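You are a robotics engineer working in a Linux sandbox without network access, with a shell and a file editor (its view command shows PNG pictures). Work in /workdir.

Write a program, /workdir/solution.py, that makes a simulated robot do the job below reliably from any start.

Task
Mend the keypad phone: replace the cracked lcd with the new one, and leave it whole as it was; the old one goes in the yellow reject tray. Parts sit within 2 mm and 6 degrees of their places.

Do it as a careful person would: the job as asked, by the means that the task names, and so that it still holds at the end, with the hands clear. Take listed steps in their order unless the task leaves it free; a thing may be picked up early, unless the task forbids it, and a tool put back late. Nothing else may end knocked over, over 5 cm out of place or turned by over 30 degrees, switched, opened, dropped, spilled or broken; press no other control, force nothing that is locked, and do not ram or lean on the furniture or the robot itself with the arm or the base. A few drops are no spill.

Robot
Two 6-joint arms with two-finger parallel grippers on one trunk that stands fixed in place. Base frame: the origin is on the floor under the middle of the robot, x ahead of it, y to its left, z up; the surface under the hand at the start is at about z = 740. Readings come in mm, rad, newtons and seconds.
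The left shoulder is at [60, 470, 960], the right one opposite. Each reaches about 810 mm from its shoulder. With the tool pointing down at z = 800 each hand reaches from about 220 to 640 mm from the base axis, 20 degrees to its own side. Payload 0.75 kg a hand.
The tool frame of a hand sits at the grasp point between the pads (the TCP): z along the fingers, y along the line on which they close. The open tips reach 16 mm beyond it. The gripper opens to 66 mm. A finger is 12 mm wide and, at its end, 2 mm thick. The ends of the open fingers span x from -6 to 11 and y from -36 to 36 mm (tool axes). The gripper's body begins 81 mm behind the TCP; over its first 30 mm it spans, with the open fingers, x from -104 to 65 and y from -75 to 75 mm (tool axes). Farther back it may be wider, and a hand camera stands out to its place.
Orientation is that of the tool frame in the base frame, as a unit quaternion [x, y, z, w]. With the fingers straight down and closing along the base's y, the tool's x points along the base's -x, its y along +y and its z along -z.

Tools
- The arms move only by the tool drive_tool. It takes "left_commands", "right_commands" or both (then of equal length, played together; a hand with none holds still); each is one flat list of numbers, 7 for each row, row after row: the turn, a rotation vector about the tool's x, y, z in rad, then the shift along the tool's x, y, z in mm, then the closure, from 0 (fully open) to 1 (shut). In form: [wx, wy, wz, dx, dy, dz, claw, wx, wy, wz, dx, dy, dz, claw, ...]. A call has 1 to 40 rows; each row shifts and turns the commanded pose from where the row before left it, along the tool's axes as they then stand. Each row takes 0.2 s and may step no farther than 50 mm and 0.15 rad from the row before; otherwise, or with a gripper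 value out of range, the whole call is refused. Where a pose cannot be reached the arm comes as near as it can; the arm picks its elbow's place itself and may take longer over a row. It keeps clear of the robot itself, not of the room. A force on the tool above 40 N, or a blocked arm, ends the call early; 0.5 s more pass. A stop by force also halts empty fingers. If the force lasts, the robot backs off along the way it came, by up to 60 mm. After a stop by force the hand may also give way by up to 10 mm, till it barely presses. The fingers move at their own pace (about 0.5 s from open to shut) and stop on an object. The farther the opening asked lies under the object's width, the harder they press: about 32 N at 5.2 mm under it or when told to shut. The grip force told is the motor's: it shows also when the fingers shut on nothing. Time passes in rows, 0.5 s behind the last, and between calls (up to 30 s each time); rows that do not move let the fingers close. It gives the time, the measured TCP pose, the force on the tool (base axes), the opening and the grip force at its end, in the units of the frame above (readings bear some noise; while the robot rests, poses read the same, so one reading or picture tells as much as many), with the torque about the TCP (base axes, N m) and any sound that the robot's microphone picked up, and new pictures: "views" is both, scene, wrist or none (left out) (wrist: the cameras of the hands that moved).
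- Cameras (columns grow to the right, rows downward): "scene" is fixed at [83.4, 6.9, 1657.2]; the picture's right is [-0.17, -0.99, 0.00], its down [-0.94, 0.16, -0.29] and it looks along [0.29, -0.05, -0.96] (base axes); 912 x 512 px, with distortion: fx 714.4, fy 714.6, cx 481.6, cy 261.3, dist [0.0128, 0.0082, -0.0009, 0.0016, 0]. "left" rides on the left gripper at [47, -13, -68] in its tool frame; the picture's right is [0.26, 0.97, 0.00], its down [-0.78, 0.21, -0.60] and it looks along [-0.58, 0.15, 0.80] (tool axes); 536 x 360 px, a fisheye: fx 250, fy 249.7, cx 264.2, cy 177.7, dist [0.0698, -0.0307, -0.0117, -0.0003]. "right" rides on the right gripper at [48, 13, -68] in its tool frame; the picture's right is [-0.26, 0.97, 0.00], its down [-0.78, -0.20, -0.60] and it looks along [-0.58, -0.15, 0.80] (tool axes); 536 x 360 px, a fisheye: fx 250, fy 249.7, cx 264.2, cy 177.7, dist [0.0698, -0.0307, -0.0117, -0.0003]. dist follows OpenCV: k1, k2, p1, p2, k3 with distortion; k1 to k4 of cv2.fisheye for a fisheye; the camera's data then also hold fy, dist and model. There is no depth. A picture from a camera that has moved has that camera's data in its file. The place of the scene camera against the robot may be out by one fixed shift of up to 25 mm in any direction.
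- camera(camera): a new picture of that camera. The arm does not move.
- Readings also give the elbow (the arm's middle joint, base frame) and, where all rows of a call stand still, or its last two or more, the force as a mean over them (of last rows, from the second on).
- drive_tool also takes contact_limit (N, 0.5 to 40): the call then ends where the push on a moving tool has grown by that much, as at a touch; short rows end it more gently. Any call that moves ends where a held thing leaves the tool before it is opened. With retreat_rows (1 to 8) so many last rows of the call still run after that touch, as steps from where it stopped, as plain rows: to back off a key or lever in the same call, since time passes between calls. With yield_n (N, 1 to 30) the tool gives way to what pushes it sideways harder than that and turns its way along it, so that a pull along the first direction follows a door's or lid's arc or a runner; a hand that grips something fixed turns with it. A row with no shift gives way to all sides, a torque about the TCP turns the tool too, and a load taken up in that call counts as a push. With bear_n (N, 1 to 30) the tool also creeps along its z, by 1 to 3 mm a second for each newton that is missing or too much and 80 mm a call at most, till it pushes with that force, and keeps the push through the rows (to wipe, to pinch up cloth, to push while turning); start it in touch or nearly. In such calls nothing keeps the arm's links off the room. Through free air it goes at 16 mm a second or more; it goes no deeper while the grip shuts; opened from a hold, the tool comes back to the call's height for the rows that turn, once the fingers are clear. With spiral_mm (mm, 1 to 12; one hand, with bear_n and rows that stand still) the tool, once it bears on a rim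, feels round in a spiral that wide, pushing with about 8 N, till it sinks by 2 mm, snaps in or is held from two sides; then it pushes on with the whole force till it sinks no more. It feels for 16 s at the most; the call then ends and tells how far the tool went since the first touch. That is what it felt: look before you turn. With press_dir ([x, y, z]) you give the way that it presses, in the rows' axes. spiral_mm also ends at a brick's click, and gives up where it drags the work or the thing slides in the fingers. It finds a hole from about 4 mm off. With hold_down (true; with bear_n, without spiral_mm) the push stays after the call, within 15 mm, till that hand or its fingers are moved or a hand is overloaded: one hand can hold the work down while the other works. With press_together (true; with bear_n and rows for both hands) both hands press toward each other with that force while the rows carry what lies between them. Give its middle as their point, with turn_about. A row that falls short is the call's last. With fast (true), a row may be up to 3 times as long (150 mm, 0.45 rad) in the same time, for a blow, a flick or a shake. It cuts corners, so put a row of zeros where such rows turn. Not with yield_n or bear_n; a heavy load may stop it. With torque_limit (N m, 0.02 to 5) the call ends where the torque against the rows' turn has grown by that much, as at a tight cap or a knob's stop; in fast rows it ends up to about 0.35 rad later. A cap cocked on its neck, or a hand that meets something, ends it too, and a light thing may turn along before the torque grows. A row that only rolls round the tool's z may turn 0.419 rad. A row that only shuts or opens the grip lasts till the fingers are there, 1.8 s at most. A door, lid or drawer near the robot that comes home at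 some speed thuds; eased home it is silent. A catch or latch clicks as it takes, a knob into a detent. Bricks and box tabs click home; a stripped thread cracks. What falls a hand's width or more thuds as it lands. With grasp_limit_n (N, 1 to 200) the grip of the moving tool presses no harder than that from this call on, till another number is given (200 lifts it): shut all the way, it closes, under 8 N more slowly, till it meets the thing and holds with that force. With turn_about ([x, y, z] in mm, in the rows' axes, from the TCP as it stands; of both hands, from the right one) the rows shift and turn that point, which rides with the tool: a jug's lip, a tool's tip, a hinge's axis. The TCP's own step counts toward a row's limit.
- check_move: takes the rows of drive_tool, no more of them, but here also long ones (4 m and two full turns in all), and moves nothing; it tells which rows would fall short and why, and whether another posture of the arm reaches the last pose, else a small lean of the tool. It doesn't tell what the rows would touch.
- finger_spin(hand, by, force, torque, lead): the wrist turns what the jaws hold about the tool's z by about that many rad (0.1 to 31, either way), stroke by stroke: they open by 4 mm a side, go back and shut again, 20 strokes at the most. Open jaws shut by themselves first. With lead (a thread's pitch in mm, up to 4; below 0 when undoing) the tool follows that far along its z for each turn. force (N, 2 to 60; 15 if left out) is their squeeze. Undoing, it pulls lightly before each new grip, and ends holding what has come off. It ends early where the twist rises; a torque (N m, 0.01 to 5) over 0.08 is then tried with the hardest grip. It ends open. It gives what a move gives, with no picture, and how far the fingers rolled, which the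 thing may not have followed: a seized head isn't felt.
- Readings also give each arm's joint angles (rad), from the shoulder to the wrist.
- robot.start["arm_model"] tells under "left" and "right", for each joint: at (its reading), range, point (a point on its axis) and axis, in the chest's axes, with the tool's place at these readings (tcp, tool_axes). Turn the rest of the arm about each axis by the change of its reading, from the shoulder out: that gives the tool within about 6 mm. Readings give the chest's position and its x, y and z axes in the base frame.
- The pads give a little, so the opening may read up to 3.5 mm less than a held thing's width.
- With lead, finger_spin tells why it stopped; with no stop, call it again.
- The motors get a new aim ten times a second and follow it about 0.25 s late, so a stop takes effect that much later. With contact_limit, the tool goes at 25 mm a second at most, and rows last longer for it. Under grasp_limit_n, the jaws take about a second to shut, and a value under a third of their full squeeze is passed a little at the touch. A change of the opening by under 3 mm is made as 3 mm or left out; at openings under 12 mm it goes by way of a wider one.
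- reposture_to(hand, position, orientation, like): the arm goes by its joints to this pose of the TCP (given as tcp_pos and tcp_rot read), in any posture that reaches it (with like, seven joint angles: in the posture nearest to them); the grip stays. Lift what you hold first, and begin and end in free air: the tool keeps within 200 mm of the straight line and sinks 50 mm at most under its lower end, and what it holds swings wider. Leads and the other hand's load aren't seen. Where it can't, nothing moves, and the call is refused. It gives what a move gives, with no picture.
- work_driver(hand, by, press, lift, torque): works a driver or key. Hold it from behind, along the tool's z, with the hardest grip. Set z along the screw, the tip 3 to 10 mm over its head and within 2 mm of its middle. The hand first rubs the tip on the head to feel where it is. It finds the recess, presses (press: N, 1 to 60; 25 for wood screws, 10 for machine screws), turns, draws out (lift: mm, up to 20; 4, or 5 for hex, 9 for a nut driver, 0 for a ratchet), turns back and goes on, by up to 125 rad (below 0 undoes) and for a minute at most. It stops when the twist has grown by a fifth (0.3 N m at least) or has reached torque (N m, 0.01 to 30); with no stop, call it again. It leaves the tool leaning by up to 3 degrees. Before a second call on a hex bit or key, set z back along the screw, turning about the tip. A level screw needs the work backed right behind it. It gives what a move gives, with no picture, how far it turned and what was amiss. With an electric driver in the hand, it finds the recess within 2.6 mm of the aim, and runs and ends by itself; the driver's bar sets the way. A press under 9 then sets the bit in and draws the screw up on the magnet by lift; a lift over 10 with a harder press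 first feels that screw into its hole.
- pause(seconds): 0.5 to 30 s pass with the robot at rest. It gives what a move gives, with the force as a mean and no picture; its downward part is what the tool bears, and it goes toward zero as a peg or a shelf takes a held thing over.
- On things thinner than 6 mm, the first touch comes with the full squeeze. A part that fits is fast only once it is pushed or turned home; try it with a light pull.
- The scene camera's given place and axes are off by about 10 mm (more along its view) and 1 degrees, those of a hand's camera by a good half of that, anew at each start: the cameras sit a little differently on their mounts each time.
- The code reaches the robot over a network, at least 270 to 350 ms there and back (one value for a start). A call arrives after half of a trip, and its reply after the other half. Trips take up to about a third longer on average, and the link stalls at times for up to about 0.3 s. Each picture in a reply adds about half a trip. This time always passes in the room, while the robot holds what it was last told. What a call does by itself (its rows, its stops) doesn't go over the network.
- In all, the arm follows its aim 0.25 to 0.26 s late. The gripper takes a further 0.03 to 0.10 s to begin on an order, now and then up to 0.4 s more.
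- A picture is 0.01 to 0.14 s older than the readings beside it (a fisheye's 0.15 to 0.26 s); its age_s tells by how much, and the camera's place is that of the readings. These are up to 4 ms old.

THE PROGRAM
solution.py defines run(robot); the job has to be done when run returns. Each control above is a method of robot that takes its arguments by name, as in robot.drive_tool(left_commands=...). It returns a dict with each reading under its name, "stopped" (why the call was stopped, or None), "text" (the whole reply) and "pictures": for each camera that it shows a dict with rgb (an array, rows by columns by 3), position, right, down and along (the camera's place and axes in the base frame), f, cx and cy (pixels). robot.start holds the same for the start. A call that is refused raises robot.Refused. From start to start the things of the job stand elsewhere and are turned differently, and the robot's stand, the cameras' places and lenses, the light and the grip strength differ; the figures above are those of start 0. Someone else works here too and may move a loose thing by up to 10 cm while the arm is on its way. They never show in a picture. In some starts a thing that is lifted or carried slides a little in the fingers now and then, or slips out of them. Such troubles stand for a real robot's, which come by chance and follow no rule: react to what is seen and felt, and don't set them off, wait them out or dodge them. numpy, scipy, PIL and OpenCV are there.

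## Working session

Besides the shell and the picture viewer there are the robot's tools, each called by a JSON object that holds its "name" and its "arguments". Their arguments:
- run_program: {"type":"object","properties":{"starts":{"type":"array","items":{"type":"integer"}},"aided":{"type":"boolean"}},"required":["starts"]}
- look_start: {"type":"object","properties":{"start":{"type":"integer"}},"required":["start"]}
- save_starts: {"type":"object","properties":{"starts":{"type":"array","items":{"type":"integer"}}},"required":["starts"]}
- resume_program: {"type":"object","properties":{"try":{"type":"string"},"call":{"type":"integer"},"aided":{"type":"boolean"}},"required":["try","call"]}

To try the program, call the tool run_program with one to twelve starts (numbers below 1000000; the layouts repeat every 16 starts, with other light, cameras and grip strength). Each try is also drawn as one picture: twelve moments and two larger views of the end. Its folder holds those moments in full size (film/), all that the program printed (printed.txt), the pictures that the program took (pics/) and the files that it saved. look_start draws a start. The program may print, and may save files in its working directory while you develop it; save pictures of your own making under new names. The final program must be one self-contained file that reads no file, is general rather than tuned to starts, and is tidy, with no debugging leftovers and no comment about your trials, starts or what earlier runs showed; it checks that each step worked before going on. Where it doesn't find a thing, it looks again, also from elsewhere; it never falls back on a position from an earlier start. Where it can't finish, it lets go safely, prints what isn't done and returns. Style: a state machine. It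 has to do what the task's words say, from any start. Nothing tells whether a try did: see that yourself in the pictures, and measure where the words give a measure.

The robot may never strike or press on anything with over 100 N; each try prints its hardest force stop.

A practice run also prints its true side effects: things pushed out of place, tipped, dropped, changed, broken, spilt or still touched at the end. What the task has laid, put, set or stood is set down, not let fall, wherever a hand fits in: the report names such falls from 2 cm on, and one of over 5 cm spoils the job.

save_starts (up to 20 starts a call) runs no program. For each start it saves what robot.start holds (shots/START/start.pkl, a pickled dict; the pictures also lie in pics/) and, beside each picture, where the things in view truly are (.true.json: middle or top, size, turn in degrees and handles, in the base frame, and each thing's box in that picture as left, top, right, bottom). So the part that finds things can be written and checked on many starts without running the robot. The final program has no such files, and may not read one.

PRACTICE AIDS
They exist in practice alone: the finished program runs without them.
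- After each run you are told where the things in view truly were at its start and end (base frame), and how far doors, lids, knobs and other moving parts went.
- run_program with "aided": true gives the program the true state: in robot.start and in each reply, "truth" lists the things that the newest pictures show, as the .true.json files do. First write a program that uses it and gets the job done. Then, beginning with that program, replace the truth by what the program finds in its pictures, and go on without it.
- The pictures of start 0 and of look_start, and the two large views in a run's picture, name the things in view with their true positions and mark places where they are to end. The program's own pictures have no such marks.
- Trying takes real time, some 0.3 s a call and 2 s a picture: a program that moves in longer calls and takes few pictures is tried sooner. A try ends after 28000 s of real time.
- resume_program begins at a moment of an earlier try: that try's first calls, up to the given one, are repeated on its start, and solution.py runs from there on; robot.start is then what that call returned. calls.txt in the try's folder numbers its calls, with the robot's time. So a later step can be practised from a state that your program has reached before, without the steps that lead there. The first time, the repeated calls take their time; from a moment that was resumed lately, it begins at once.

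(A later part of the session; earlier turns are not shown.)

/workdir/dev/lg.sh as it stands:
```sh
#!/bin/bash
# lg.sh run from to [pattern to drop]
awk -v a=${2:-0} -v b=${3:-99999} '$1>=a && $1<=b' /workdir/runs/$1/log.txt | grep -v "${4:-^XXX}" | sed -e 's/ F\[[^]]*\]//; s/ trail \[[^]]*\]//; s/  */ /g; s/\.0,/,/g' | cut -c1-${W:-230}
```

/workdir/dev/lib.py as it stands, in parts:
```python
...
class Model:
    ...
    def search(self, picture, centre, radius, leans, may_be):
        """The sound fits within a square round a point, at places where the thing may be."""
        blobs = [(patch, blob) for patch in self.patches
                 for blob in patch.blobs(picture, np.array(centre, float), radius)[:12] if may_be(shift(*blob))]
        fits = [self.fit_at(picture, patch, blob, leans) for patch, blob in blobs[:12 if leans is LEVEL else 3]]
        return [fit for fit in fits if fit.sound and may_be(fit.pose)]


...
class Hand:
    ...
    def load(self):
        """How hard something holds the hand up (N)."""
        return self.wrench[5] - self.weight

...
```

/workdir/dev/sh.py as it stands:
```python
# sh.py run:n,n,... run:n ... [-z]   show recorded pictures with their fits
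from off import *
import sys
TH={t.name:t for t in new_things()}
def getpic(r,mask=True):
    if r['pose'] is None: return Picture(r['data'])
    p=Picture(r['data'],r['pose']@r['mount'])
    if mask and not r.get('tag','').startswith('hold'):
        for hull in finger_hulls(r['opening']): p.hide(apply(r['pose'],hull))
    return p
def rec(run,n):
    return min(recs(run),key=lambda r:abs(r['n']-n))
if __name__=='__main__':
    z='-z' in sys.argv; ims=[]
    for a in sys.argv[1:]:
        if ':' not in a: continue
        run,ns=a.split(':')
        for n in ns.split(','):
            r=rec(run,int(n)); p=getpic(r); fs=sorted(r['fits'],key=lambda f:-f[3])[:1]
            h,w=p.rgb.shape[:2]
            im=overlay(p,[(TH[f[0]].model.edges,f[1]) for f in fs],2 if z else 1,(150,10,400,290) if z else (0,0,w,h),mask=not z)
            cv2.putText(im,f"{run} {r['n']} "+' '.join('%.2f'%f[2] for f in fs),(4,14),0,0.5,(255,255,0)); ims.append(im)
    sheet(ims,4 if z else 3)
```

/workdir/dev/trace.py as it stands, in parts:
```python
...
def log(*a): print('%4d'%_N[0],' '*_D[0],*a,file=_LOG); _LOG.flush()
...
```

```bash
cd /workdir; W=200 dev/lg.sh 046_start62 175 400 'NOTHING' | grep -v '  fly\| land' | head -150
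```

```text
 176 glide l [372.4 -3.2 795.5] op 34.9 by [57.3 5.5 -2.0][0.5 -0.0 -0.1] zerr -5.2 
 177 HOLD new LCD 0.81/127 [-0.7 0.3 2.7] yaw 0.1 rp [0.4 -0.1] seat [-2.7 0.0 11.7] yaw -0.5 rp [-0.1 0.1] 
 180 sink True l [372.1 -3.3 786.5] op 34.9 miss [1.3 -2.3 0.3][-0.8 -0.5 0.2] load -0.8
 180 settle_in
 181 . [-0.6 -0.1 2.7] yaw -0.2 rp [-0.3 0.3] load -0.5 F [-4.0 6.5 1.5] op 34.9
 182 . [0.0 0.2 1.0] yaw -0.1 rp [-0.2 0.3] load -0.5 F [-6.9 9.3 1.5] op 34.9
 183 . [0.2 0.3 1.1] yaw -0.1 rp [-0.2 0.3] load -0.9 F [-5.2 9.7 1.1] op 34.9
 184 . [1.0 0.6 0.2] yaw 0.2 rp [0.2 -0.1] load 4.3 F [-1.2 1.7 6.3] op 34.9
 185 . [1.1 0.6 0.1] yaw 0.3 rp [0.2 -0.3] load 4.5 F [4.3 -7.7 6.5] op 34.9
 186 . [0.9 0.4 0.2] yaw 0.2 rp [0.3 -0.4] load 3.3 F [5.6 -9.2 5.3] op 34.9
 187 . [0.0 -0.2 0.5] yaw 0.2 rp [0.3 -0.5] load 3.1 F [5.4 -8.5 5.1] op 34.9
 187 press_home
 188 . [0.0 -0.1 0.6] yaw 0.1 rp [0.3 -0.5] load 2.5 F [3.2 -6.5 4.5] op 34.9
 189 . [-0.1 -0.2 0.7] yaw -0.4 rp [0.2 -0.2] load 1.4 F [-4.3 6.9 3.4] op 34.9
 190 . [-0.0 -0.1 0.6] yaw -0.4 rp [0.2 -0.2] load 3.2 F [-3.3 6.9 5.2] op 34.9
 191 . [0.1 -0.1 0.5] yaw 0.1 rp [0.2 0.0] load 5.9 F [-5.1 7.7 7.9] op 34.9
 192 . [0.3 0.0 0.4] yaw 0.3 rp [0.2 -0.1] load 7.7 F [-0.7 1.6 9.7] op 34.9
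 193 . [0.8 0.5 0.2] yaw 0.2 rp [0.2 -0.1] load 12.2 F [-1.5 5.0 14.2] op 34.9
 194 . [0.8 0.5 0.2] yaw 0.2 rp [0.2 -0.1] load 11.3 F [-2.7 4.7 13.3] op 34.9
 195 !! ['heard: snap']
 195 . [0.3 0.5 -0.6] yaw -0.1 rp [0.2 -0.2] load 16.0 F [-1.0 0.3 18.0] op 34.9
 196 HOLD new LCD 0.88/138 [-0.8 0.2 2.9] yaw 0.2 rp [0.2 0.1] seat [0.1 0.4 -0.3] yaw 0.0 rp [0.0 -0.0] 
 197 ease [-0.1 0.1 0.1][0.2 0.1 0.1] load -0.7
 199 lift l [371.5 -6.2 798.4] op 46.9 by [-1.4 1.1 15.3][0.6 0.1 0.4]
 200 SIGHT new LCD 0.90/121 off 1.7 [376.8 -0.8 770.4] yaw -92.0 rp [5.2 1.8] tips [1.0 -2.5 13.1] seat [-0.1 1.9 -0.5] yaw 0.4 rp [0.4 -0.3] 
 200 ===== recover t 360.3 wall 239 cpu 20
 201 lift l [371.2 -6.4 819.4] op 46.9 by [-0.4 0.0 20.5][0.5 0.1 0.3]
 201 ===== fit_lcd t 362.6 wall 240 cpu 20
 202 fly l [373.1 -2.6 857.1] op 46.9 goal [376.7 -4.4 876.4] floor 834 lane inf strain [578.6 -35.4]
 205 SIGHT new LCD 0.92/143 off 5.3 [381.6 2.4 769.2] yaw -91.2 rp [6.6 3.8] tips [0.9 2.3 71.9] seat [-3.4 6.5 -2.2] yaw 1.0 rp [1.8 1.7] 
 205 PICK new LCD left tilt 0 strain [568.9 -33.1]
 208 SIGHT new LCD 0.93/124 off 5.6 [376.4 -0.7 770.4] yaw -92.0 rp [5.7 2.4] tips [-4.7 7.0 11.9] seat [-0.2 1.5 -0.5] yaw 0.4 rp [0.9 0.2] 
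 213 sink True l [373.8 -3.8 783.9] op 47.8 miss [1.1 -1.0 0.2][-0.4 0.1 -0.3] load 0.2
 214 SIGHT new LCD 0.88/119 off 1.6 [375.2 -1.3 770.6] yaw -92.6 rp [4.6 1.8] tips [-1.7 0.1 -2.5] seat [0.5 0.4 -0.2] yaw -0.2 rp [-0.1 -0.4] 
 215 open 0.0 l [373.0 -4.3 783.6] op 36.6 28.7
 217 lift l [371.8 -3.8 796.9] op 47.7 by [-1.0 0.7 13.6][0.4 0.1 0.3]
 220 SIGHT new LCD 0.94/127 off 1.8 [376.8 -0.9 770.1] yaw -92.2 rp [4.9 1.8] tips [0.9 -3.2 12.9] seat [0.0 1.9 -0.8] yaw 0.3 rp [0.1 -0.4] 
 227 sink True l [375.4 -4.5 783.8] op 47.7 miss [0.0 -0.4 0.7][0.2 0.0 -0.4] load 0.1
 228 SIGHT new LCD 0.88/137 off 2.2 [374.7 -0.8 770.7] yaw -92.1 rp [5.2 2.5] tips [-0.4 1.7 -3.2] seat [0.0 -0.2 0.0] yaw 0.2 rp [0.4 0.3] 
 229 lift l [377.1 -6.2 797.3] op 47.7 by [1.9 -1.8 13.7][-0.1 -0.2 0.2]
 235 sink True l [373.3 -5.5 785.3] op 47.7 miss [-0.1 0.5 -0.2][0.2 0.0 -0.1] load 0.3
 236 SIGHT new LCD 0.87/117 off 1.0 [375.5 -1.3 770.3] yaw -92.4 rp [4.7 1.7] tips [-0.1 -0.8 -1.0] seat [0.5 0.6 -0.5] yaw -0.0 rp [-0.0 -0.5] 
 237 open 0.0 l [373.6 -5.2 784.8] op 34.9 29.4
 238 !! ['heard: pop']
 238 lift l [373.5 -4.8 798.2] op 34.9 by [-0.1 0.4 13.4][0.5 -0.0 0.2]
 239 glide l [314.8 -8.2 804.4] op 34.9 by [-58.7 -3.4 6.2][-0.2 -0.4 -0.3] zerr 6.2 
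 240 HOLD new LCD 0.95/128 [0.3 0.3 1.4] yaw -0.3 rp [-0.5 -0.5] 
 241 fly l [312.3 -2.3 808.1] op 34.9 goal [313.1 -7.1 785.1] floor 826 lane 315 strain [541.9 -28.2]
 243 glide l [373.1 -3.7 798.1] op 34.9 by [59.6 3.0 0.5][0.4 0.2 0.0] zerr -4.0 
 244 HOLD new LCD 0.85/115 [0.4 0.3 1.2] yaw -0.4 rp [-0.6 -1.1] seat [-1.5 1.2 12.7] yaw -0.0 rp [-0.1 -0.0] 
 248 sink True l [372.5 -4.0 788.8] op 34.9 miss [0.5 -0.8 -0.6][-0.0 -0.2 0.0] load -1.1
 248 settle_in
 249 . [-0.8 -0.6 3.0] yaw -0.0 rp [-0.2 0.2] load -1.5 F [-1.5 2.1 1.7] op 34.9
 250 . [0.0 0.1 1.8] yaw -0.0 rp [-0.1 -0.0] load -1.0 F [-3.0 6.0 2.2] op 34.9
 251 . [0.0 0.3 1.1] yaw -0.0 rp [-0.1 0.0] load 0.0 F [-4.5 8.1 3.2] op 34.9
 252 . [0.2 0.4 1.0] yaw -0.0 rp [-0.1 0.0] load 0.7 F [0.7 -1.4 3.9] op 34.9
 253 . [0.3 0.4 0.8] yaw -0.0 rp [-0.1 0.0] load 2.6 F [0.1 -0.7 5.8] op 34.9
 254 . [0.7 0.4 0.5] yaw -0.0 rp [0.1 -0.1] load 5.6 F [4.9 -7.6 8.8] op 34.9
 255 . [0.8 0.4 0.6] yaw 0.1 rp [0.3 -0.3] load 4.0 F [6.2 -9.0 7.2] op 34.9
 256 . [0.7 0.3 0.7] yaw 0.1 rp [0.3 -0.3] load 3.7 F [5.7 -7.4 6.9] op 34.9
 257 . [0.6 0.1 0.6] yaw -0.0 rp [0.4 -0.5] load 4.7 F [6.0 -9.9 7.9] op 34.9
 258 . [0.4 0.0 0.8] yaw -0.0 rp [0.4 -0.4] load 2.2 F [2.1 -3.4 5.4] op 34.9
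 258 press_home
 259 . [0.3 0.0 0.9] yaw -0.0 rp [0.4 -0.4] load 2.0 F [4.1 -5.7 5.2] op 34.9
 260 . [0.0 0.2 0.6] yaw -0.2 rp [0.3 -0.6] load 5.9 F [1.6 -2.5 9.1] op 34.9
 261 . [-0.0 0.3 0.8] yaw 0.3 rp [0.3 -0.4] load 3.9 F [-3.0 4.7 7.1] op 34.9
 262 . [0.1 0.3 0.6] yaw -0.0 rp [0.2 -0.4] load 5.1 F [-2.9 6.0 8.3] op 34.9
 263 . [0.2 0.5 0.4] yaw -0.0 rp [0.0 -0.2] load 8.0 F [-4.0 7.8 11.2] op 34.9
 264 !! ['heard: snap']
 264 . [0.6 0.5 -0.4] yaw -0.0 rp [0.2 -0.2] load 8.5 F [-1.5 4.0 11.7] op 34.9
 265 HOLD new LCD 0.95/128 [0.3 0.3 1.4] yaw -0.3 rp [-0.9 -0.9] seat [0.7 0.6 -0.3] yaw 0.0 rp [-0.0 -0.1] 
 266 ease [-0.1 0.1 0.1][-0.2 -0.1 -0.0] load 4.0
 268 lift l [371.2 -2.6 798.6] op 46.9 by [-2.0 2.6 14.2][0.6 0.1 0.3]
 269 SIGHT new LCD 0.93/126 off 1.5 [376.7 -1.0 770.8] yaw -92.1 rp [5.2 1.8] tips [-2.9 -2.7 12.9] seat [0.1 1.9 -0.1] yaw 0.3 rp [0.4 -0.4] 
 269 ===== recover t 464.3 wall 290 cpu 21
 270 lift l [369.7 -0.7 819.5] op 46.9 by [-1.6 2.2 20.4][0.4 0.2 0.1]
 270 ===== fit_lcd t 466.6 wall 291 cpu 21
 271 fly l [373.0 -0.0 855.8] op 46.9 goal [376.6 -4.6 876.8] floor 834 lane inf strain [576.6 -35.8]
 274 SIGHT new LCD 0.93/145 off 4.8 [381.3 2.4 769.0] yaw -91.6 rp [5.6 3.7] tips [-1.3 0.5 70.8] seat [-3.4 6.1 -2.4] yaw 0.7 rp [0.8 1.5] 
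 274 PICK new LCD left tilt 0 strain [570.2 -33.7]
 277 SIGHT new LCD 0.93/134 off 4.8 [376.5 -0.6 770.1] yaw -91.7 rp [5.8 2.2] tips [-4.1 5.9 11.3] seat [-0.3 1.6 -0.8] yaw 0.7 rp [1.0 0.0] 
 282 sink True l [374.2 -3.4 783.7] op 47.8 miss [0.7 -1.3 0.7][-0.3 -0.1 0.1] load 0.0
 283 SIGHT new LCD 0.89/120 off 1.7 [375.2 -1.2 770.5] yaw -92.4 rp [4.8 1.7] tips [-2.1 0.3 -2.8] seat [0.4 0.4 -0.3] yaw -0.0 rp [0.0 -0.5] 
 284 lift l [373.1 -3.2 795.6] op 47.8 by [-1.0 0.1 12.1][0.2 -0.0 0.2]
 288 sink True l [373.2 -4.9 783.9] op 47.8 miss [0.6 -0.3 1.0][-0.1 -0.4 -0.2] load -1.3
 289 SIGHT new LCD 0.87/135 off 0.8 [374.6 -0.9 770.6] yaw -92.0 rp [5.2 2.5] tips [-0.2 -0.3 -2.9] seat [0.1 -0.3 -0.1] yaw 0.4 rp [0.4 0.3] 
 290 lift l [372.4 -2.8 794.6] op 47.8 by [-0.7 1.8 11.1][0.1 -0.1 0.0]
 295 sink True l [371.7 -2.8 783.8] op 47.8 miss [1.4 -2.3 1.2][-0.6 -0.2 0.2] load -1.5
 296 SIGHT new LCD 0.90/121 off 0.9 [375.3 -1.1 770.3] yaw -92.4 rp [4.7 1.7] tips [-2.3 -2.3 -2.1] seat [0.3 0.4 -0.5] yaw -0.0 rp [-0.1 -0.5] 
 297 lift l [370.9 -1.6 793.2] op 47.8 by [-0.8 1.4 9.4][0.6 0.4 0.2]
 297 MISHAP the fingers did not get round the new LCD 
 297 ===== recover t 506.4 wall 306 cpu 22
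 298 lift l [369.7 -0.5 812.7] op 47.8 by [-1.2 1.1 19.5][0.6 0.4 0.2]
 298 ===== fit_lcd t 508.5 wall 306 cpu 22
 299 fly l [372.5 -1.9 856.4] op 47.8 goal [375.1 -4.7 876.3] floor 834 lane inf strain [582.3 -35.6]
 302 SIGHT new LCD 0.86/134 S 0.84/131 off 6.0 [380.3 2.0 769.3] yaw -90.9 rp [7.3 3.5] tips [-1.9 -0.8 59.5] seat [-3.0 5.2 -2.0] yaw 1.4 rp [2.5 1.4] 
 302 PICK new LCD left tilt 0 strain [566.3 -32.5]
 305 SIGHT new LCD 0.91/125 off 3.8 [376.9 -0.8 770.6] yaw -91.6 rp [6.6 2.1] tips [-1.6 6.7 21.0] seat [-0.1 2.1 -0.3] yaw 0.8 rp [1.8 -0.0] 
 313 sink True l [375.2 -3.7 783.7] op 47.8 miss [-0.1 -1.2 1.3][0.0 0.0 0.2] load -0.4
 314 SIGHT new LCD 0.87/118 off 2.5 [375.0 -1.5 770.6] yaw -92.5 rp [4.7 1.8] tips [-2.0 1.9 -3.0] seat [0.7 0.1 -0.1] yaw -0.1 rp [-0.0 -0.4] 
 315 lift l [375.1 -1.7 793.2] op 47.8 by [-0.1 2.0 9.7][0.2 -0.0 -0.1]
 319 sink True l [374.2 -4.8 785.5] op 47.8 miss [-0.6 -0.7 -0.5][-0.4 -0.1 -0.0] load -2.1
 320 SIGHT new LCD 0.90/140 off 0.9 [375.1 -0.8 770.5] yaw -92.0 rp [5.4 2.5] tips [-0.2 0.4 -1.3] seat [-0.0 0.2 -0.3] yaw 0.3 rp [0.6 0.3] 
 321 open 0.0 l [373.8 -5.1 785.0] op 34.9 28.7
 322 !! ['heard: pop']
 322 lift l [374.2 -6.7 802.2] op 34.9 by [0.4 -1.6 17.2][0.0 0.0 -0.2]
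 323 glide l [316.2 -9.3 805.0] op 34.9 by [-58.0 -2.6 2.8][-0.2 -0.1 0.1] zerr 2.8 
 324 HOLD new LCD 0.90/140 [-0.0 0.2 1.2] yaw 0.3 rp [0.2 0.0] 
 325 fly l [314.2 -4.6 810.8] op 34.9 goal [313.3 -7.3 785.3] floor 826 lane 315 strain [544.2 -29.0]
 327 glide l [373.4 -3.5 796.5] op 34.9 by [57.7 4.5 -4.8][0.6 0.1 -0.1] zerr -5.8 
 328 HOLD new LCD 0.84/131 [-0.0 0.2 1.1] yaw 0.3 rp [0.3 -0.2] seat [-1.8 0.9 11.1] yaw 0.3 rp [-0.1 -0.1] 
 331 sink True l [371.8 -4.7 788.8] op 34.9 miss [1.5 -0.3 -0.4][-0.7 0.1 0.3] load -1.2
 331 settle_in
 332 . [0.5 0.4 3.1] yaw -0.2 rp [0.1 0.2] load -0.8 F [-2.0 3.0 1.1] op 34.9
 333 . [-0.2 0.5 1.6] yaw -0.2 rp [0.1 0.2] load 0.3 F [-0.6 -0.6 2.2] op 34.9
 334 . [-0.3 0.5 1.4] yaw -0.2 rp [0.1 0.2] load -0.2 F [-1.1 1.7 1.7] op 34.9
 335 . [0.3 -0.0 0.8] yaw 0.1 rp [-0.2 -0.2] load -0.4 F [-2.6 4.9 1.5] op 34.9
 336 . [0.3 -0.0 0.7] yaw 0.1 rp [-0.2 -0.2] load 0.8 F [-0.9 1.5 2.7] op 34.9
 337 . [0.3 -0.0 0.6] yaw 0.2 rp [-0.2 -0.1] load 2.5 F [-1.3 0.8 4.4] op 34.9
 337 press_home
 338 . [0.3 0.1 0.6] yaw 0.2 rp [-0.2 -0.1] load 2.6 F [-3.6 6.5 4.5] op 34.9
 339 . [0.7 0.5 0.5] yaw 0.1 rp [-0.2 -0.2] load 6.0 F [0.5 -0.4 7.9] op 34.9
 340 . [0.9 0.7 0.3] yaw 0.1 rp [0.0 -0.2] load 10.5 F [1.1 -2.7 12.4] op 34.9
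 341 . [1.0 0.8 0.2] yaw 0.0 rp [0.1 -0.5] load 12.9 F [0.5 -2.9 14.8] op 34.9
 342 . [1.1 0.8 0.2] yaw 0.0 rp [0.3 -0.2] load 12.4 F [-0.4 0.2 14.3] op 34.9
 343 !! ['heard: snap']
 343 . [0.2 0.6 -0.8] yaw 0.0 rp [0.4 -0.3] load 15.1 F [-0.1 -0.7 17.0] op 34.9
 344 HOLD new LCD 0.93/125 [-0.0 0.3 1.2] yaw 0.0 rp [-0.4 -0.2] seat [0.2 0.7 -0.7] yaw -0.3 rp [-0.3 -0.3] 
 345 ease [0.0 0.1 0.0][0.1 0.1 0.1] load 3.7
 347 lift l [373.0 -4.6 799.3] op 46.9 by [-0.7 0.8 15.5][0.5 0.5 0.0]
 348 SIGHT new LCD 0.90/140 off 1.5 [376.5 -0.7 771.0] yaw -92.0 rp [5.4 2.5] tips [-0.7 -0.7 13.2] seat [-0.2 1.7 0.1] yaw 0.3 rp [0.7 0.4] 
 348 ===== fit_mat t 580.0 wall 338 cpu 23
 349 fly l [234.5 428.6 1031.8] op 46.9 goal [230.0 430.0 1030.0] floor 844 lane inf strain [326.0 13.4]
 350 fly r [295.4 -79.3 848.2] op 46.9 goal [297.1 -79.4 849.9] floor 834 lane inf strain [464.5 33.6]
 353 SIGHT key mat 0.91/179 off 1.6 [298.2 -83.7 742.6] yaw -87.7 rp [0.4 1.2] tips [-5.2 -0.3 73.3] 
 353 PICK key mat right tilt 0 strain [452.3 33.9]
 356 SIGHT key mat 1.00/196 off 1.4 [297.3 -83.0 743.9] yaw -87.8 rp [0.4 1.0] tips [0.5 -1.7 12.0] 
 360 sink True r [296.8 -82.0 756.8] op 47.8 miss [0.3 2.4 0.3][0.4 -0.1 -0.2] load 0.8
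 361 SIGHT key mat 0.98/193 off 0.4 [297.0 -83.0 744.2] yaw -87.6 rp [0.4 0.7] tips [2.2 -0.0 -3.4] 
 362 open 0.0 r [296.9 -81.2 756.8] op 33.9 28.8
 363 lift r [297.6 -81.0 774.4] op 33.9 by [0.7 0.2 17.6][0.2 -0.2 -0.2]
 364 HOLD key mat 1.00/196 [-2.1 0.3 3.7] yaw -0.1 rp [-0.2 0.9] 
 365 fly r [318.0 -51.1 821.6] op 33.9 goal [317.6 -48.9 784.5] floor 824 lane 298 strain [494.6 34.2]
 367 glide r [376.6 -48.5 796.7] op 33.9 by [56.3 -0.4 -1.6][-0.6 0.2 -0.0] zerr -4.8 
 368 HOLD key mat 0.99/194 [-2.0 0.3 3.8] yaw -0.1 rp [-0.2 0.9] seat [1.6 -0.8 12.6] yaw -0.0 rp [-0.3 0.1] 
 374 sink True r [377.6 -46.1 787.9] op 33.9 miss [-0.1 -0.3 -0.4][0.4 -0.1 0.0] load 0.1
 374 settle_in
 375 . [-3.0 0.4 3.1] yaw -0.0 rp [0.0 0.3] load -0.3 F [1.9 2.2 1.4] op 33.9
 376 . [-1.9 -0.6 1.2] yaw 0.1 rp [-0.1 0.2] load 2.4 F [0.0 0.6 4.1] op 33.9
 377 . [-1.9 -0.6 1.2] yaw 0.1 rp [-0.1 0.2] load 1.4 F [-1.0 1.0 3.1] op 33.9
```

```bash
cd /workdir; W=200 dev/lg.sh 046_start59 300 325 'NOTHING' | grep -v '  fly\| land' | tail -22; echo; W=200 dev/lg.sh 046_start63 253 350 'NOTHING' | grep -v '  fly\| land\| \. \[' | head -70
```

```text
 303 . [-0.5 1.3 0.8] yaw -0.3 rp [0.4 0.5] load 11.2 F [3.0 4.4 11.0] op 49.0
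 304 . [-0.5 1.1 1.0] yaw -0.4 rp [0.4 0.5] load 9.6 F [-2.4 -5.9 9.4] op 49.0
 305 . [-0.5 1.1 0.9] yaw -0.4 rp [0.4 0.5] load 10.9 F [-3.6 -5.4 10.7] op 49.0
 306 . [-0.6 1.2 0.8] yaw -0.3 rp [0.4 0.5] load 15.2 F [1.1 0.5 15.0] op 49.0
 307 . [-0.7 1.1 0.8] yaw -0.2 rp [0.4 0.5] load 14.2 F [-5.4 -8.1 14.0] op 49.0
 308 . [-0.7 1.2 0.8] yaw -0.0 rp [0.2 0.3] load 15.7 F [-3.2 -5.3 15.5] op 49.0
 309 . [-0.7 1.2 0.7] yaw 0.0 rp [0.3 0.4] load 17.5 F [0.5 0.7 17.3] op 49.0
 310 . [-0.8 1.3 0.5] yaw 0.0 rp [0.4 0.5] load 19.8 F [0.2 0.3 19.6] op 49.0
 311 . [-0.8 1.3 0.5] yaw 0.0 rp [0.3 0.4] load 19.5 F [-6.3 -8.4 19.3] op 49.0
 312 . [-0.8 1.3 0.5] yaw 0.0 rp [0.5 0.4] load 19.9 F [-1.0 -0.4 19.7] op 49.0
 313 !! ['heard: snap']
 313 . [-0.4 0.7 -0.2] yaw 0.1 rp [0.4 0.3] load 23.4 F [-3.6 -4.4 23.2] op 49.0
 314 HOLD fascia 0.96/247 [1.4 -0.0 5.3] yaw -0.2 rp [-0.6 -0.8] seat [-0.3 0.7 0.2] yaw 0.3 rp [-0.1 -0.2] 
 315 ease [-0.3 -0.1 0.1][-0.1 0.1 -0.2] load -3.0
 317 lift r [426.4 -13.1 802.7] op 60.8 by [0.6 0.6 20.6][-0.1 0.1 -0.2]
 318 SIGHT fascia 0.96/246 off 1.8 [428.6 -17.8 772.9] yaw -81.7 rp [4.3 -3.5] tips [-1.0 1.0 14.3] seat [1.1 1.9 -0.1] yaw -0.1 rp [-0.0 -0.2] 
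 318 ===== recover t 561.9 wall 325 cpu 24
 319 lift r [427.5 -12.0 828.6] op 60.8 by [1.0 1.0 25.4][-0.2 -0.0 -0.0]
 319 ===== fascia_off t 564.2 wall 325 cpu 24
 320 fly r [429.2 -23.1 863.8] op 60.8 goal [429.0 -20.2 879.3] floor 834 lane inf strain [582.4 48.8]
 323 SIGHT fascia 0.94/238 off 5.4 [433.3 -22.7 770.8] yaw -82.5 rp [4.4 -3.5] tips [3.7 4.5 77.6] seat [6.5 5.6 -2.8] yaw -0.8 rp [0.0 -0.3] 
 323 PICK fascia right tilt -4 strain [572.3 46.4]

 253 SIGHT new LCD 0.60/94 S 0.61/95 L 0.61/95 off 11.1 [360.8 62.7 761.4] yaw -109.0 rp [-1.6 -0.6] tips [12.4 10.2 60.6] 
 253 PICK new LCD right tilt -12 strain [574.6 11.8]
 256 SIGHT new LCD 0.86/116 off 4.8 [364.4 60.4 758.4] yaw -108.8 rp [-5.3 1.2] tips [1.7 -6.0 12.9] 
 263 sink True r [365.1 59.5 774.1] op 47.8 miss [0.7 0.3 -0.3][-0.1 0.4 -0.0] load 1.7
 264 SIGHT new LCD 0.84/127 off 2.0 [366.4 60.1 760.3] yaw -108.8 rp [-5.7 1.3] tips [-0.0 -2.3 -3.1] 
 265 lift r [365.2 62.5 789.4] op 47.8 by [-0.1 2.1 15.6][0.5 0.1 -0.2]
 272 sink True r [368.1 58.7 775.9] op 47.8 miss [-0.3 0.8 -0.3][-0.0 -0.1 -0.1] load -0.8
 273 SIGHT new LCD 0.85/132 off 0.2 [366.6 60.3 760.3] yaw -108.9 rp [-5.3 1.4] tips [1.6 0.4 -3.1] 
 274 lift r [368.3 58.2 784.7] op 47.8 by [0.6 0.0 11.2][-0.2 0.1 -0.0]
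 283 sink True r [368.3 60.2 775.0] op 47.8 miss [-0.4 -0.5 0.7][0.3 -0.3 -0.4] load 1.3
 284 SIGHT new LCD 0.88/138 off 0.4 [366.5 60.4 760.7] yaw -108.8 rp [-5.3 1.3] tips [-0.6 0.4 -2.0] 
 285 lift r [368.7 62.2 789.4] op 47.8 by [0.4 1.9 14.4][0.4 -0.1 -0.1]
 285 MISHAP the fingers did not get round the new LCD 
 285 ===== recover t 522.8 wall 314 cpu 45
 286 lift r [369.1 64.0 814.1] op 47.8 by [0.4 1.8 24.7][-0.1 0.2 -0.1]
 286 ===== fit_lcd t 525.0 wall 314 cpu 45
 287 fly r [360.7 48.9 853.6] op 47.8 goal [361.9 46.8 866.6] floor 834 lane inf strain [570.1 12.4]
 290 SIGHT new LCD 0.67/91 S 0.65/88 L 0.64/87 off 6.0 [360.8 62.6 760.7] yaw -108.7 rp [-7.5 0.1] tips [12.4 -3.8 68.4] 
 290 PICK new LCD right tilt -12 strain [577.0 14.3]
 293 SIGHT new LCD 0.76/103 off 4.0 [364.6 61.4 760.8] yaw -108.7 rp [-6.0 0.8] tips [0.0 -6.4 19.4] 
 297 sink True r [365.8 59.0 775.3] op 47.8 miss [0.3 1.9 0.8][0.4 -0.4 0.2] load -0.3
 298 SIGHT new LCD 0.86/134 off 1.6 [366.2 60.4 760.6] yaw -108.7 rp [-5.5 1.3] tips [1.5 -1.6 -1.7] 
 299 lift r [365.4 58.1 785.1] op 47.8 by [-0.4 -1.0 9.8][-0.4 0.1 0.4]
 305 sink True r [366.3 58.6 776.0] op 47.8 miss [1.2 1.2 -0.0][0.3 -0.1 -0.3] load -0.1
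 306 SIGHT new LCD 0.85/133 off 0.2 [366.4 60.3 760.5] yaw -108.7 rp [-5.4 1.4] tips [1.5 -0.9 -0.9] 
 307 open 0.0 r [366.7 59.5 776.0] op 34.8 31.5
 308 lift r [365.1 58.1 788.7] op 34.8 by [-1.6 -1.4 12.7][-0.4 0.3 -0.0]
 309 HOLD new LCD 0.70/109 [-1.3 0.2 0.4] yaw -0.4 rp [0.6 0.4] 
 310 fly r [363.8 -44.4 815.7] op 34.8 goal [368.3 -40.6 791.6] floor 828 lane 355 strain [493.1 34.8]
 312 glide r [424.6 -44.7 805.9] op 34.8 by [57.1 -4.7 -2.3][0.0 0.4 -0.2] zerr -2.7 
 313 HOLD new LCD 0.67/105 [-1.3 0.2 0.3] yaw -0.6 rp [1.0 0.4] seat [-1.0 -4.4 13.9] yaw -0.4 rp [-0.0 0.2] 
 318 sink True r [428.1 -45.8 795.1] op 34.8 miss [0.2 0.6 -0.4][0.2 -0.2 -0.1] load 1.2
 318 settle_in
 330 press_home
 336 !! ['heard: snap']
 337 HOLD new LCD 0.66/103 [-1.2 0.2 0.4] yaw -0.3 rp [0.7 -0.6] seat [-1.0 0.5 -0.5] yaw 0.3 rp [-0.2 -0.8] 
 338 ease [-0.2 0.0 0.2][-0.2 0.0 -0.1] load 2.9
 340 lift r [430.4 -44.7 808.1] op 46.7 by [0.3 -0.2 16.9][-0.0 0.0 -0.3]
 341 SIGHT new LCD 0.72/112 off 2.6 [426.3 -41.9 777.3] yaw -94.9 rp [-4.5 2.1] tips [1.0 2.1 15.2] seat [-1.2 -1.5 1.4] yaw 0.5 rp [-1.5 -1.2] 
 341 ===== recover t 612.8 wall 357 cpu 49
 342 lift r [432.1 -44.8 831.5] op 46.7 by [1.6 -0.2 22.9][-0.2 0.2 -0.1]
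 342 ===== fit_lcd t 615.3 wall 358 cpu 49
 343 fly r [428.9 -56.9 869.9] op 46.7 goal [425.1 -56.2 883.2] floor 834 lane inf strain [534.9 39.5]
 346 SIGHT new LCD 0.65/101 S 0.56/87 L 0.56/87 off 3.4 [422.9 -39.5 778.5] yaw -94.8 rp [-3.2 -1.2] tips [19.4 4.0 67.2] seat [-3.4 -5.1 2.3] yaw 0.3 rp [-0.2 -4.5] 
 346 PICK new LCD right tilt -12 strain [541.7 38.6]
 349 SIGHT new LCD 0.66/103 off 3.8 [424.4 -41.9 776.2] yaw -94.6 rp [-4.0 2.0] tips [-2.9 -2.1 19.6] seat [-1.0 -3.4 0.2] yaw 0.7 rp [-1.0 -1.4] 
```

```bash
cd /workdir; W=200 dev/lg.sh 046_start62 374 403 'NOTHING' | grep -v '  fly\| land' | head -50; echo;  W=200 dev/lg.sh 046_start63 530 560 'NOTHING' | grep -v '  fly\| land' | head -40
```

```text
 374 sink True r [377.6 -46.1 787.9] op 33.9 miss [-0.1 -0.3 -0.4][0.4 -0.1 0.0] load 0.1
 374 settle_in
 375 . [-3.0 0.4 3.1] yaw -0.0 rp [0.0 0.3] load -0.3 F [1.9 2.2 1.4] op 33.9
 376 . [-1.9 -0.6 1.2] yaw 0.1 rp [-0.1 0.2] load 2.4 F [0.0 0.6 4.1] op 33.9
 377 . [-1.9 -0.6 1.2] yaw 0.1 rp [-0.1 0.2] load 1.4 F [-1.0 1.0 3.1] op 33.9
 378 . [-1.8 -0.5 1.2] yaw 0.1 rp [-0.1 0.2] load 3.0 F [2.4 5.3 4.7] op 33.9
 379 . [-1.8 -0.4 1.0] yaw 0.2 rp [0.2 0.4] load 4.3 F [5.0 6.7 6.0] op 33.9
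 380 . [-1.6 -0.4 1.0] yaw 0.3 rp [0.2 0.4] load 1.8 F [5.3 9.5 3.5] op 33.9
 381 . [-1.2 -0.4 1.1] yaw 0.3 rp [0.3 0.4] load 3.7 F [2.4 6.1 5.4] op 33.9
 382 . [-1.1 -0.5 1.0] yaw 0.2 rp [0.3 0.4] load 4.1 F [4.8 10.2 5.8] op 33.9
 383 . [0.5 -0.4 0.2] yaw -0.2 rp [0.3 0.2] load -0.9 F [1.8 3.9 0.8] op 33.9
 384 . [0.5 -0.4 0.2] yaw -0.2 rp [0.3 0.2] load -0.3 F [0.8 3.9 1.4] op 33.9
 385 . [0.5 -0.3 0.2] yaw -0.2 rp [0.3 0.2] load -0.4 F [-3.4 -3.1 1.3] op 33.9
 386 . [0.4 -0.3 0.0] yaw -0.2 rp [-0.2 -0.2] load 2.0 F [-5.2 -4.4 3.7] op 33.9
 386 press_home
 387 . [0.4 -0.2 0.0] yaw -0.2 rp [-0.2 -0.3] load 2.8 F [-4.6 -5.2 4.5] op 33.9
 388 . [0.2 0.2 -0.3] yaw -0.2 rp [-0.1 -0.1] load 8.9 F [-0.2 3.1 10.6] op 33.9
 389 HOLD key mat 0.98/193 [-2.0 0.3 3.8] yaw -0.0 rp [-0.5 1.4] seat [0.1 0.5 -0.3] yaw 0.1 rp [-0.2 0.4] 
 390 ease [0.0 0.2 0.1][0.0 0.0 0.0] load 2.4
 392 lift r [377.5 -43.3 802.8] op 45.9 by [0.4 1.3 18.1][-0.3 0.2 -0.0]
 393 SIGHT key mat 0.10/-10x S 0.11/19x S 0.22/25x L 0.28/35x L 0.30/35x off inf [378.6 -48.1 772.0] yaw -87.2 rp [0.0 1.2] tips [-1.7 -0.6 15.3] seat [0.1 0.5 -0.3] yaw 0.1 rp [-0.2 0.4] 
 394 fly r [376.0 -44.7 861.2] op 45.9 goal [378.4 -44.5 878.0] floor 834 lane inf strain [546.2 39.2]
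 397 SIGHT key mat 0.21/35x S 0.25/31x S 0.11/15x S 0.51/99 S 0.47/93 L 0.31/49x L 0.16/29x L 0.80/156 off 80.9 [426.3 -87.5 757.9] yaw -157.2 rp [2.6 45.0] tips [-36.6 -51.4 80.5] 
 398 fly r [429.5 -87.6 867.3] op 65.9 goal [429.7 -86.1 863.9] floor 834 lane inf strain [541.1 -23.6]
 400 SIGHT key mat 0.76/149 S 0.45/89 S 0.15/29x S 0.46/90 off 2.5 [423.9 -89.5 756.7] yaw -157.6 rp [2.2 45.4] tips [-58.8 1.7 50.3] 
 400 ===== recover t 685.1 wall 408 cpu 47
 400 ===== fit_mat t 685.1 wall 408 cpu 47
 401 fly r [425.8 -88.6 849.5] op 65.9 goal [427.2 -88.2 862.7] floor 834 lane inf strain [539.7 -23.7]
 403 SIGHT key mat 0.81/158 S 0.45/89 S 0.46/90 off 0.8 [423.2 -89.2 757.4] yaw -157.9 rp [1.8 45.4] tips [-48.7 1.7 48.7] 
 403 LAYFLAT key mat [423.2 -89.2 757.4] yaw -157.9 rp [1.8 45.4]

 530 open 0.0 r [358.5 -351.9 758.2] op 33.9 32.0
 531 lift r [358.9 -351.6 777.6] op 33.9 by [0.4 0.3 19.4][0.2 -0.1 -0.2]
 532 HOLD key mat 0.86/168 [-0.9 0.3 3.1] yaw -0.1 rp [1.2 -0.2] 
 533 fly r [366.1 -92.4 822.7] op 33.9 goal [366.0 -89.4 788.3] floor 827 lane 276 strain [484.7 37.0]
 535 glide r [423.3 -96.4 800.5] op 33.9 by [55.3 -4.9 -0.1][-0.1 0.5 -0.2] zerr -4.8 
 536 HOLD key mat 0.83/163 [-0.9 0.3 3.0] yaw -0.3 rp [1.6 -0.4] seat [1.7 -3.0 12.2] yaw -0.4 rp [0.1 -0.8] 
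 541 sink True r [424.7 -94.6 790.8] op 33.9 miss [1.3 0.6 0.6][0.3 -0.1 0.1] load 0.8
 541 settle_in
 542 . [-0.0 -0.6 1.4] yaw 0.1 rp [-0.4 0.0] load 0.7 F [-6.1 -5.4 2.0] op 33.9
 543 . [-0.1 -0.4 1.3] yaw 0.1 rp [-0.4 0.0] load 1.3 F [-5.2 -4.6 2.6] op 33.9
 544 . [-0.3 -0.0 0.9] yaw -0.1 rp [-0.3 -0.1] load 2.8 F [-4.1 -3.2 4.1] op 33.9
 544 press_home
 545 . [-0.6 0.4 0.8] yaw -0.1 rp [-0.1 -0.1] load 4.0 F [-4.1 -4.0 5.3] op 33.9
 546 . [-0.6 0.9 0.7] yaw -0.1 rp [-0.1 -0.1] load 4.8 F [-5.4 -3.8 6.1] op 33.9
 547 . [-0.8 1.2 0.5] yaw -0.3 rp [-0.1 0.0] load 9.9 F [-1.3 -0.7 11.2] op 33.9
 548 HOLD key mat 0.83/163 [-1.0 0.3 3.0] yaw -0.1 rp [0.8 0.3] seat [-0.9 1.2 0.5] yaw -0.1 rp [-0.8 0.7] 
 549 ease [-0.4 -0.1 0.4][-0.1 0.1 0.1] load 0.1
 551 lift r [424.6 -94.3 805.0] op 45.8 by [-1.9 -0.5 15.8][-0.3 0.6 0.4]
 552 SIGHT key mat 0.77/150 off 2.1 [424.5 -93.4 775.8] yaw -94.9 rp [-2.7 5.6] tips [1.4 -1.9 13.7] seat [-1.8 -0.8 0.3] yaw 0.3 rp [0.4 0.1] 
 552 ===== recover t 1002.4 wall 577 cpu 91
 553 lift r [423.8 -94.7 826.7] op 45.8 by [-1.0 -0.6 21.2][-0.2 0.7 0.3]
 553 ===== fit_mat t 1005.0 wall 578 cpu 91
 554 fly r [421.6 -92.7 862.6] op 45.8 goal [424.8 -89.8 881.8] floor 834 lane inf strain [540.4 39.2]
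 557 SIGHT key mat 0.69/135 S 0.22/20x S 0.71/139 S 0.71/139 L 0.24/29x L 0.71/139 L 0.71/139 off 5.1 [419.8 -90.4 771.5] yaw -94.2 rp [-2.3 7.2] tips [-4.6 1.7 68.8] seat [-3.9 -5.5 -4.5] yaw 1.1 rp 
 557 PICK key mat right tilt 0 strain [511.4 42.0]
 560 SIGHT key mat 0.83/163 off 5.4 [424.7 -94.6 774.6] yaw -95.1 rp [-3.0 5.9] tips [-7.2 -5.3 12.8] seat [-0.4 -0.4 -0.7] yaw 0.0 rp [0.2 0.4] 
```

```bash
cd /workdir; cat > dev/seatstat.py <<'E'
import re,glob,sys,numpy as np
rows={}
for f in sorted(glob.glob('/workdir/runs/0[34][0-9]*/log.txt')):
    if int(f.split('/')[-2][:3])<36: continue
    L=open(f).read().split('\n')
    for i,l in enumerate(L):
        t=l.split()
        if len(t)>2 and t[1]=='SIGHT' and 'seat [' in l and i>4 and any('press_home' in x or ' . [' in x for x in L[i-7:i]) and L[i-1].split()[1]=='lift':
            m=re.search(r'seat \[(.*?)\] yaw (\S+) rp \[(.*?)\]',l); p=[float(v) for v in m.group(1).split()]; rp=[float(v) for v in m.group(3).split()]
            if 'off inf' in l: continue
            snap=any('snap' in x for x in L[i-7:i])
            rows.setdefault((t[2],snap),[]).append((np.hypot(*p[:2]),p[2],abs(float(m.group(2))),np.hypot(*rp),f.split('/')[-2]+':'+t[0]))
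for k,v in rows.items():
    a=np.array([r[:4] for r in v]); print(k,len(v)); print('  50%',np.percentile(a,50,0).round(1),'90%',np.percentile(a,90,0).round(1),'max',a.max(0).round(1))
    print('  ',[(r[4],np.round(r[:4],1).tolist()) for r in v if r[0]>1.7 or r[1]>1.2 or r[2]>2.5 or r[3]>2.5])
E
python3 dev/seatstat.py; cd dev; python3 sh.py 046_start62:389,393,397
```

```text
('new', True) 45
  50% [0.5 0.  0.1 0.3] 90% [1.6 0.3 0.4 0.8] max [1.9 1.4 0.7 2.6]
   [('046_start62:200', [1.9, -0.5, 0.4, 0.5]), ('046_start62:269', [1.9, -0.1, 0.3, 0.6]), ('046_start62:348', [1.7, 0.1, 0.3, 0.8]), ('046_start63:341', [1.9, 1.4, 0.5, 1.9]), ('046_start63:398', [1.8, 1.4, 0.4, 2.6])]
('key', False) 43
  50% [ 1.  -0.2  0.1  0.3] 90% [1.5 0.1 0.3 0.7] max [2.  0.4 0.7 1.1]
   [('043_start50:243', [1.8, -0.5, 0.3, 0.5]), ('046_start63:552', [2.0, 0.3, 0.3, 0.4]), ('046_start68:279', [1.8, -0.8, 0.3, 0.8])]
('fascia', True) 38
  50% [0.5 0.2 0.1 0.2] 90% [1.1 0.4 0.2 0.3] max [2.2 0.9 0.3 0.4]
   [('046_start59:318', [2.2, -0.1, 0.1, 0.2])]
('fascia', False) 2
  50% [0.8 1.2 0.3 0.3] 90% [1.2 1.3 0.4 0.4] max [1.3 1.3 0.4 0.4]
   [('046_start67:267', [1.3, 1.3, 0.4, 0.2])]
```

View /workdir/pics/m.png

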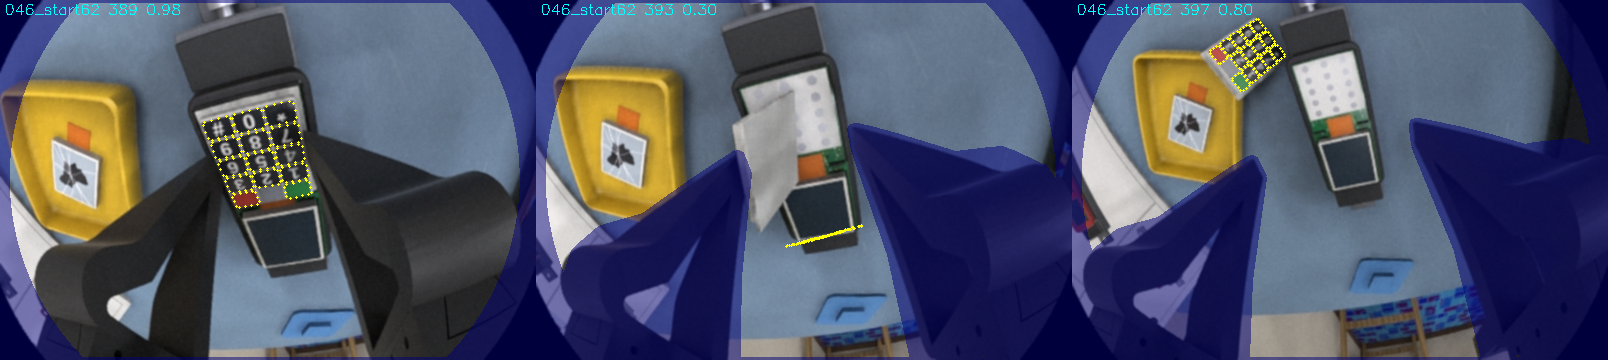

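```bash
cd /workdir; python3 - <<'E'
import pickle,cv2,numpy as np,sys
sys.path.insert(0,'dev')
R=pickle.load(open('runs/046_start62/rec.pkl','rb'))
ims=[cv2.resize(np.asarray(r['data']['rgb'])[40:290,140:400,::-1],None,fx=3,fy=3,interpolation=cv2.INTER_CUBIC) for r in R if r['n'] in(389,393)]
cv2.imwrite('pics/m.png',np.hstack(ims))
E
sed -n 388,396p runs/046_start62/calls.txt | cut -c1-400
```

```text
388 643.5 s drive_tool
389 644.5 s drive_tool
390 646.0 s drive_tool
391 648.0 s drive_tool
392 650.0 s drive_tool
393 651.0 s drive_tool
394 662.2 s drive_tool
395 664.2 s drive_tool
396 665.8 s drive_tool
```

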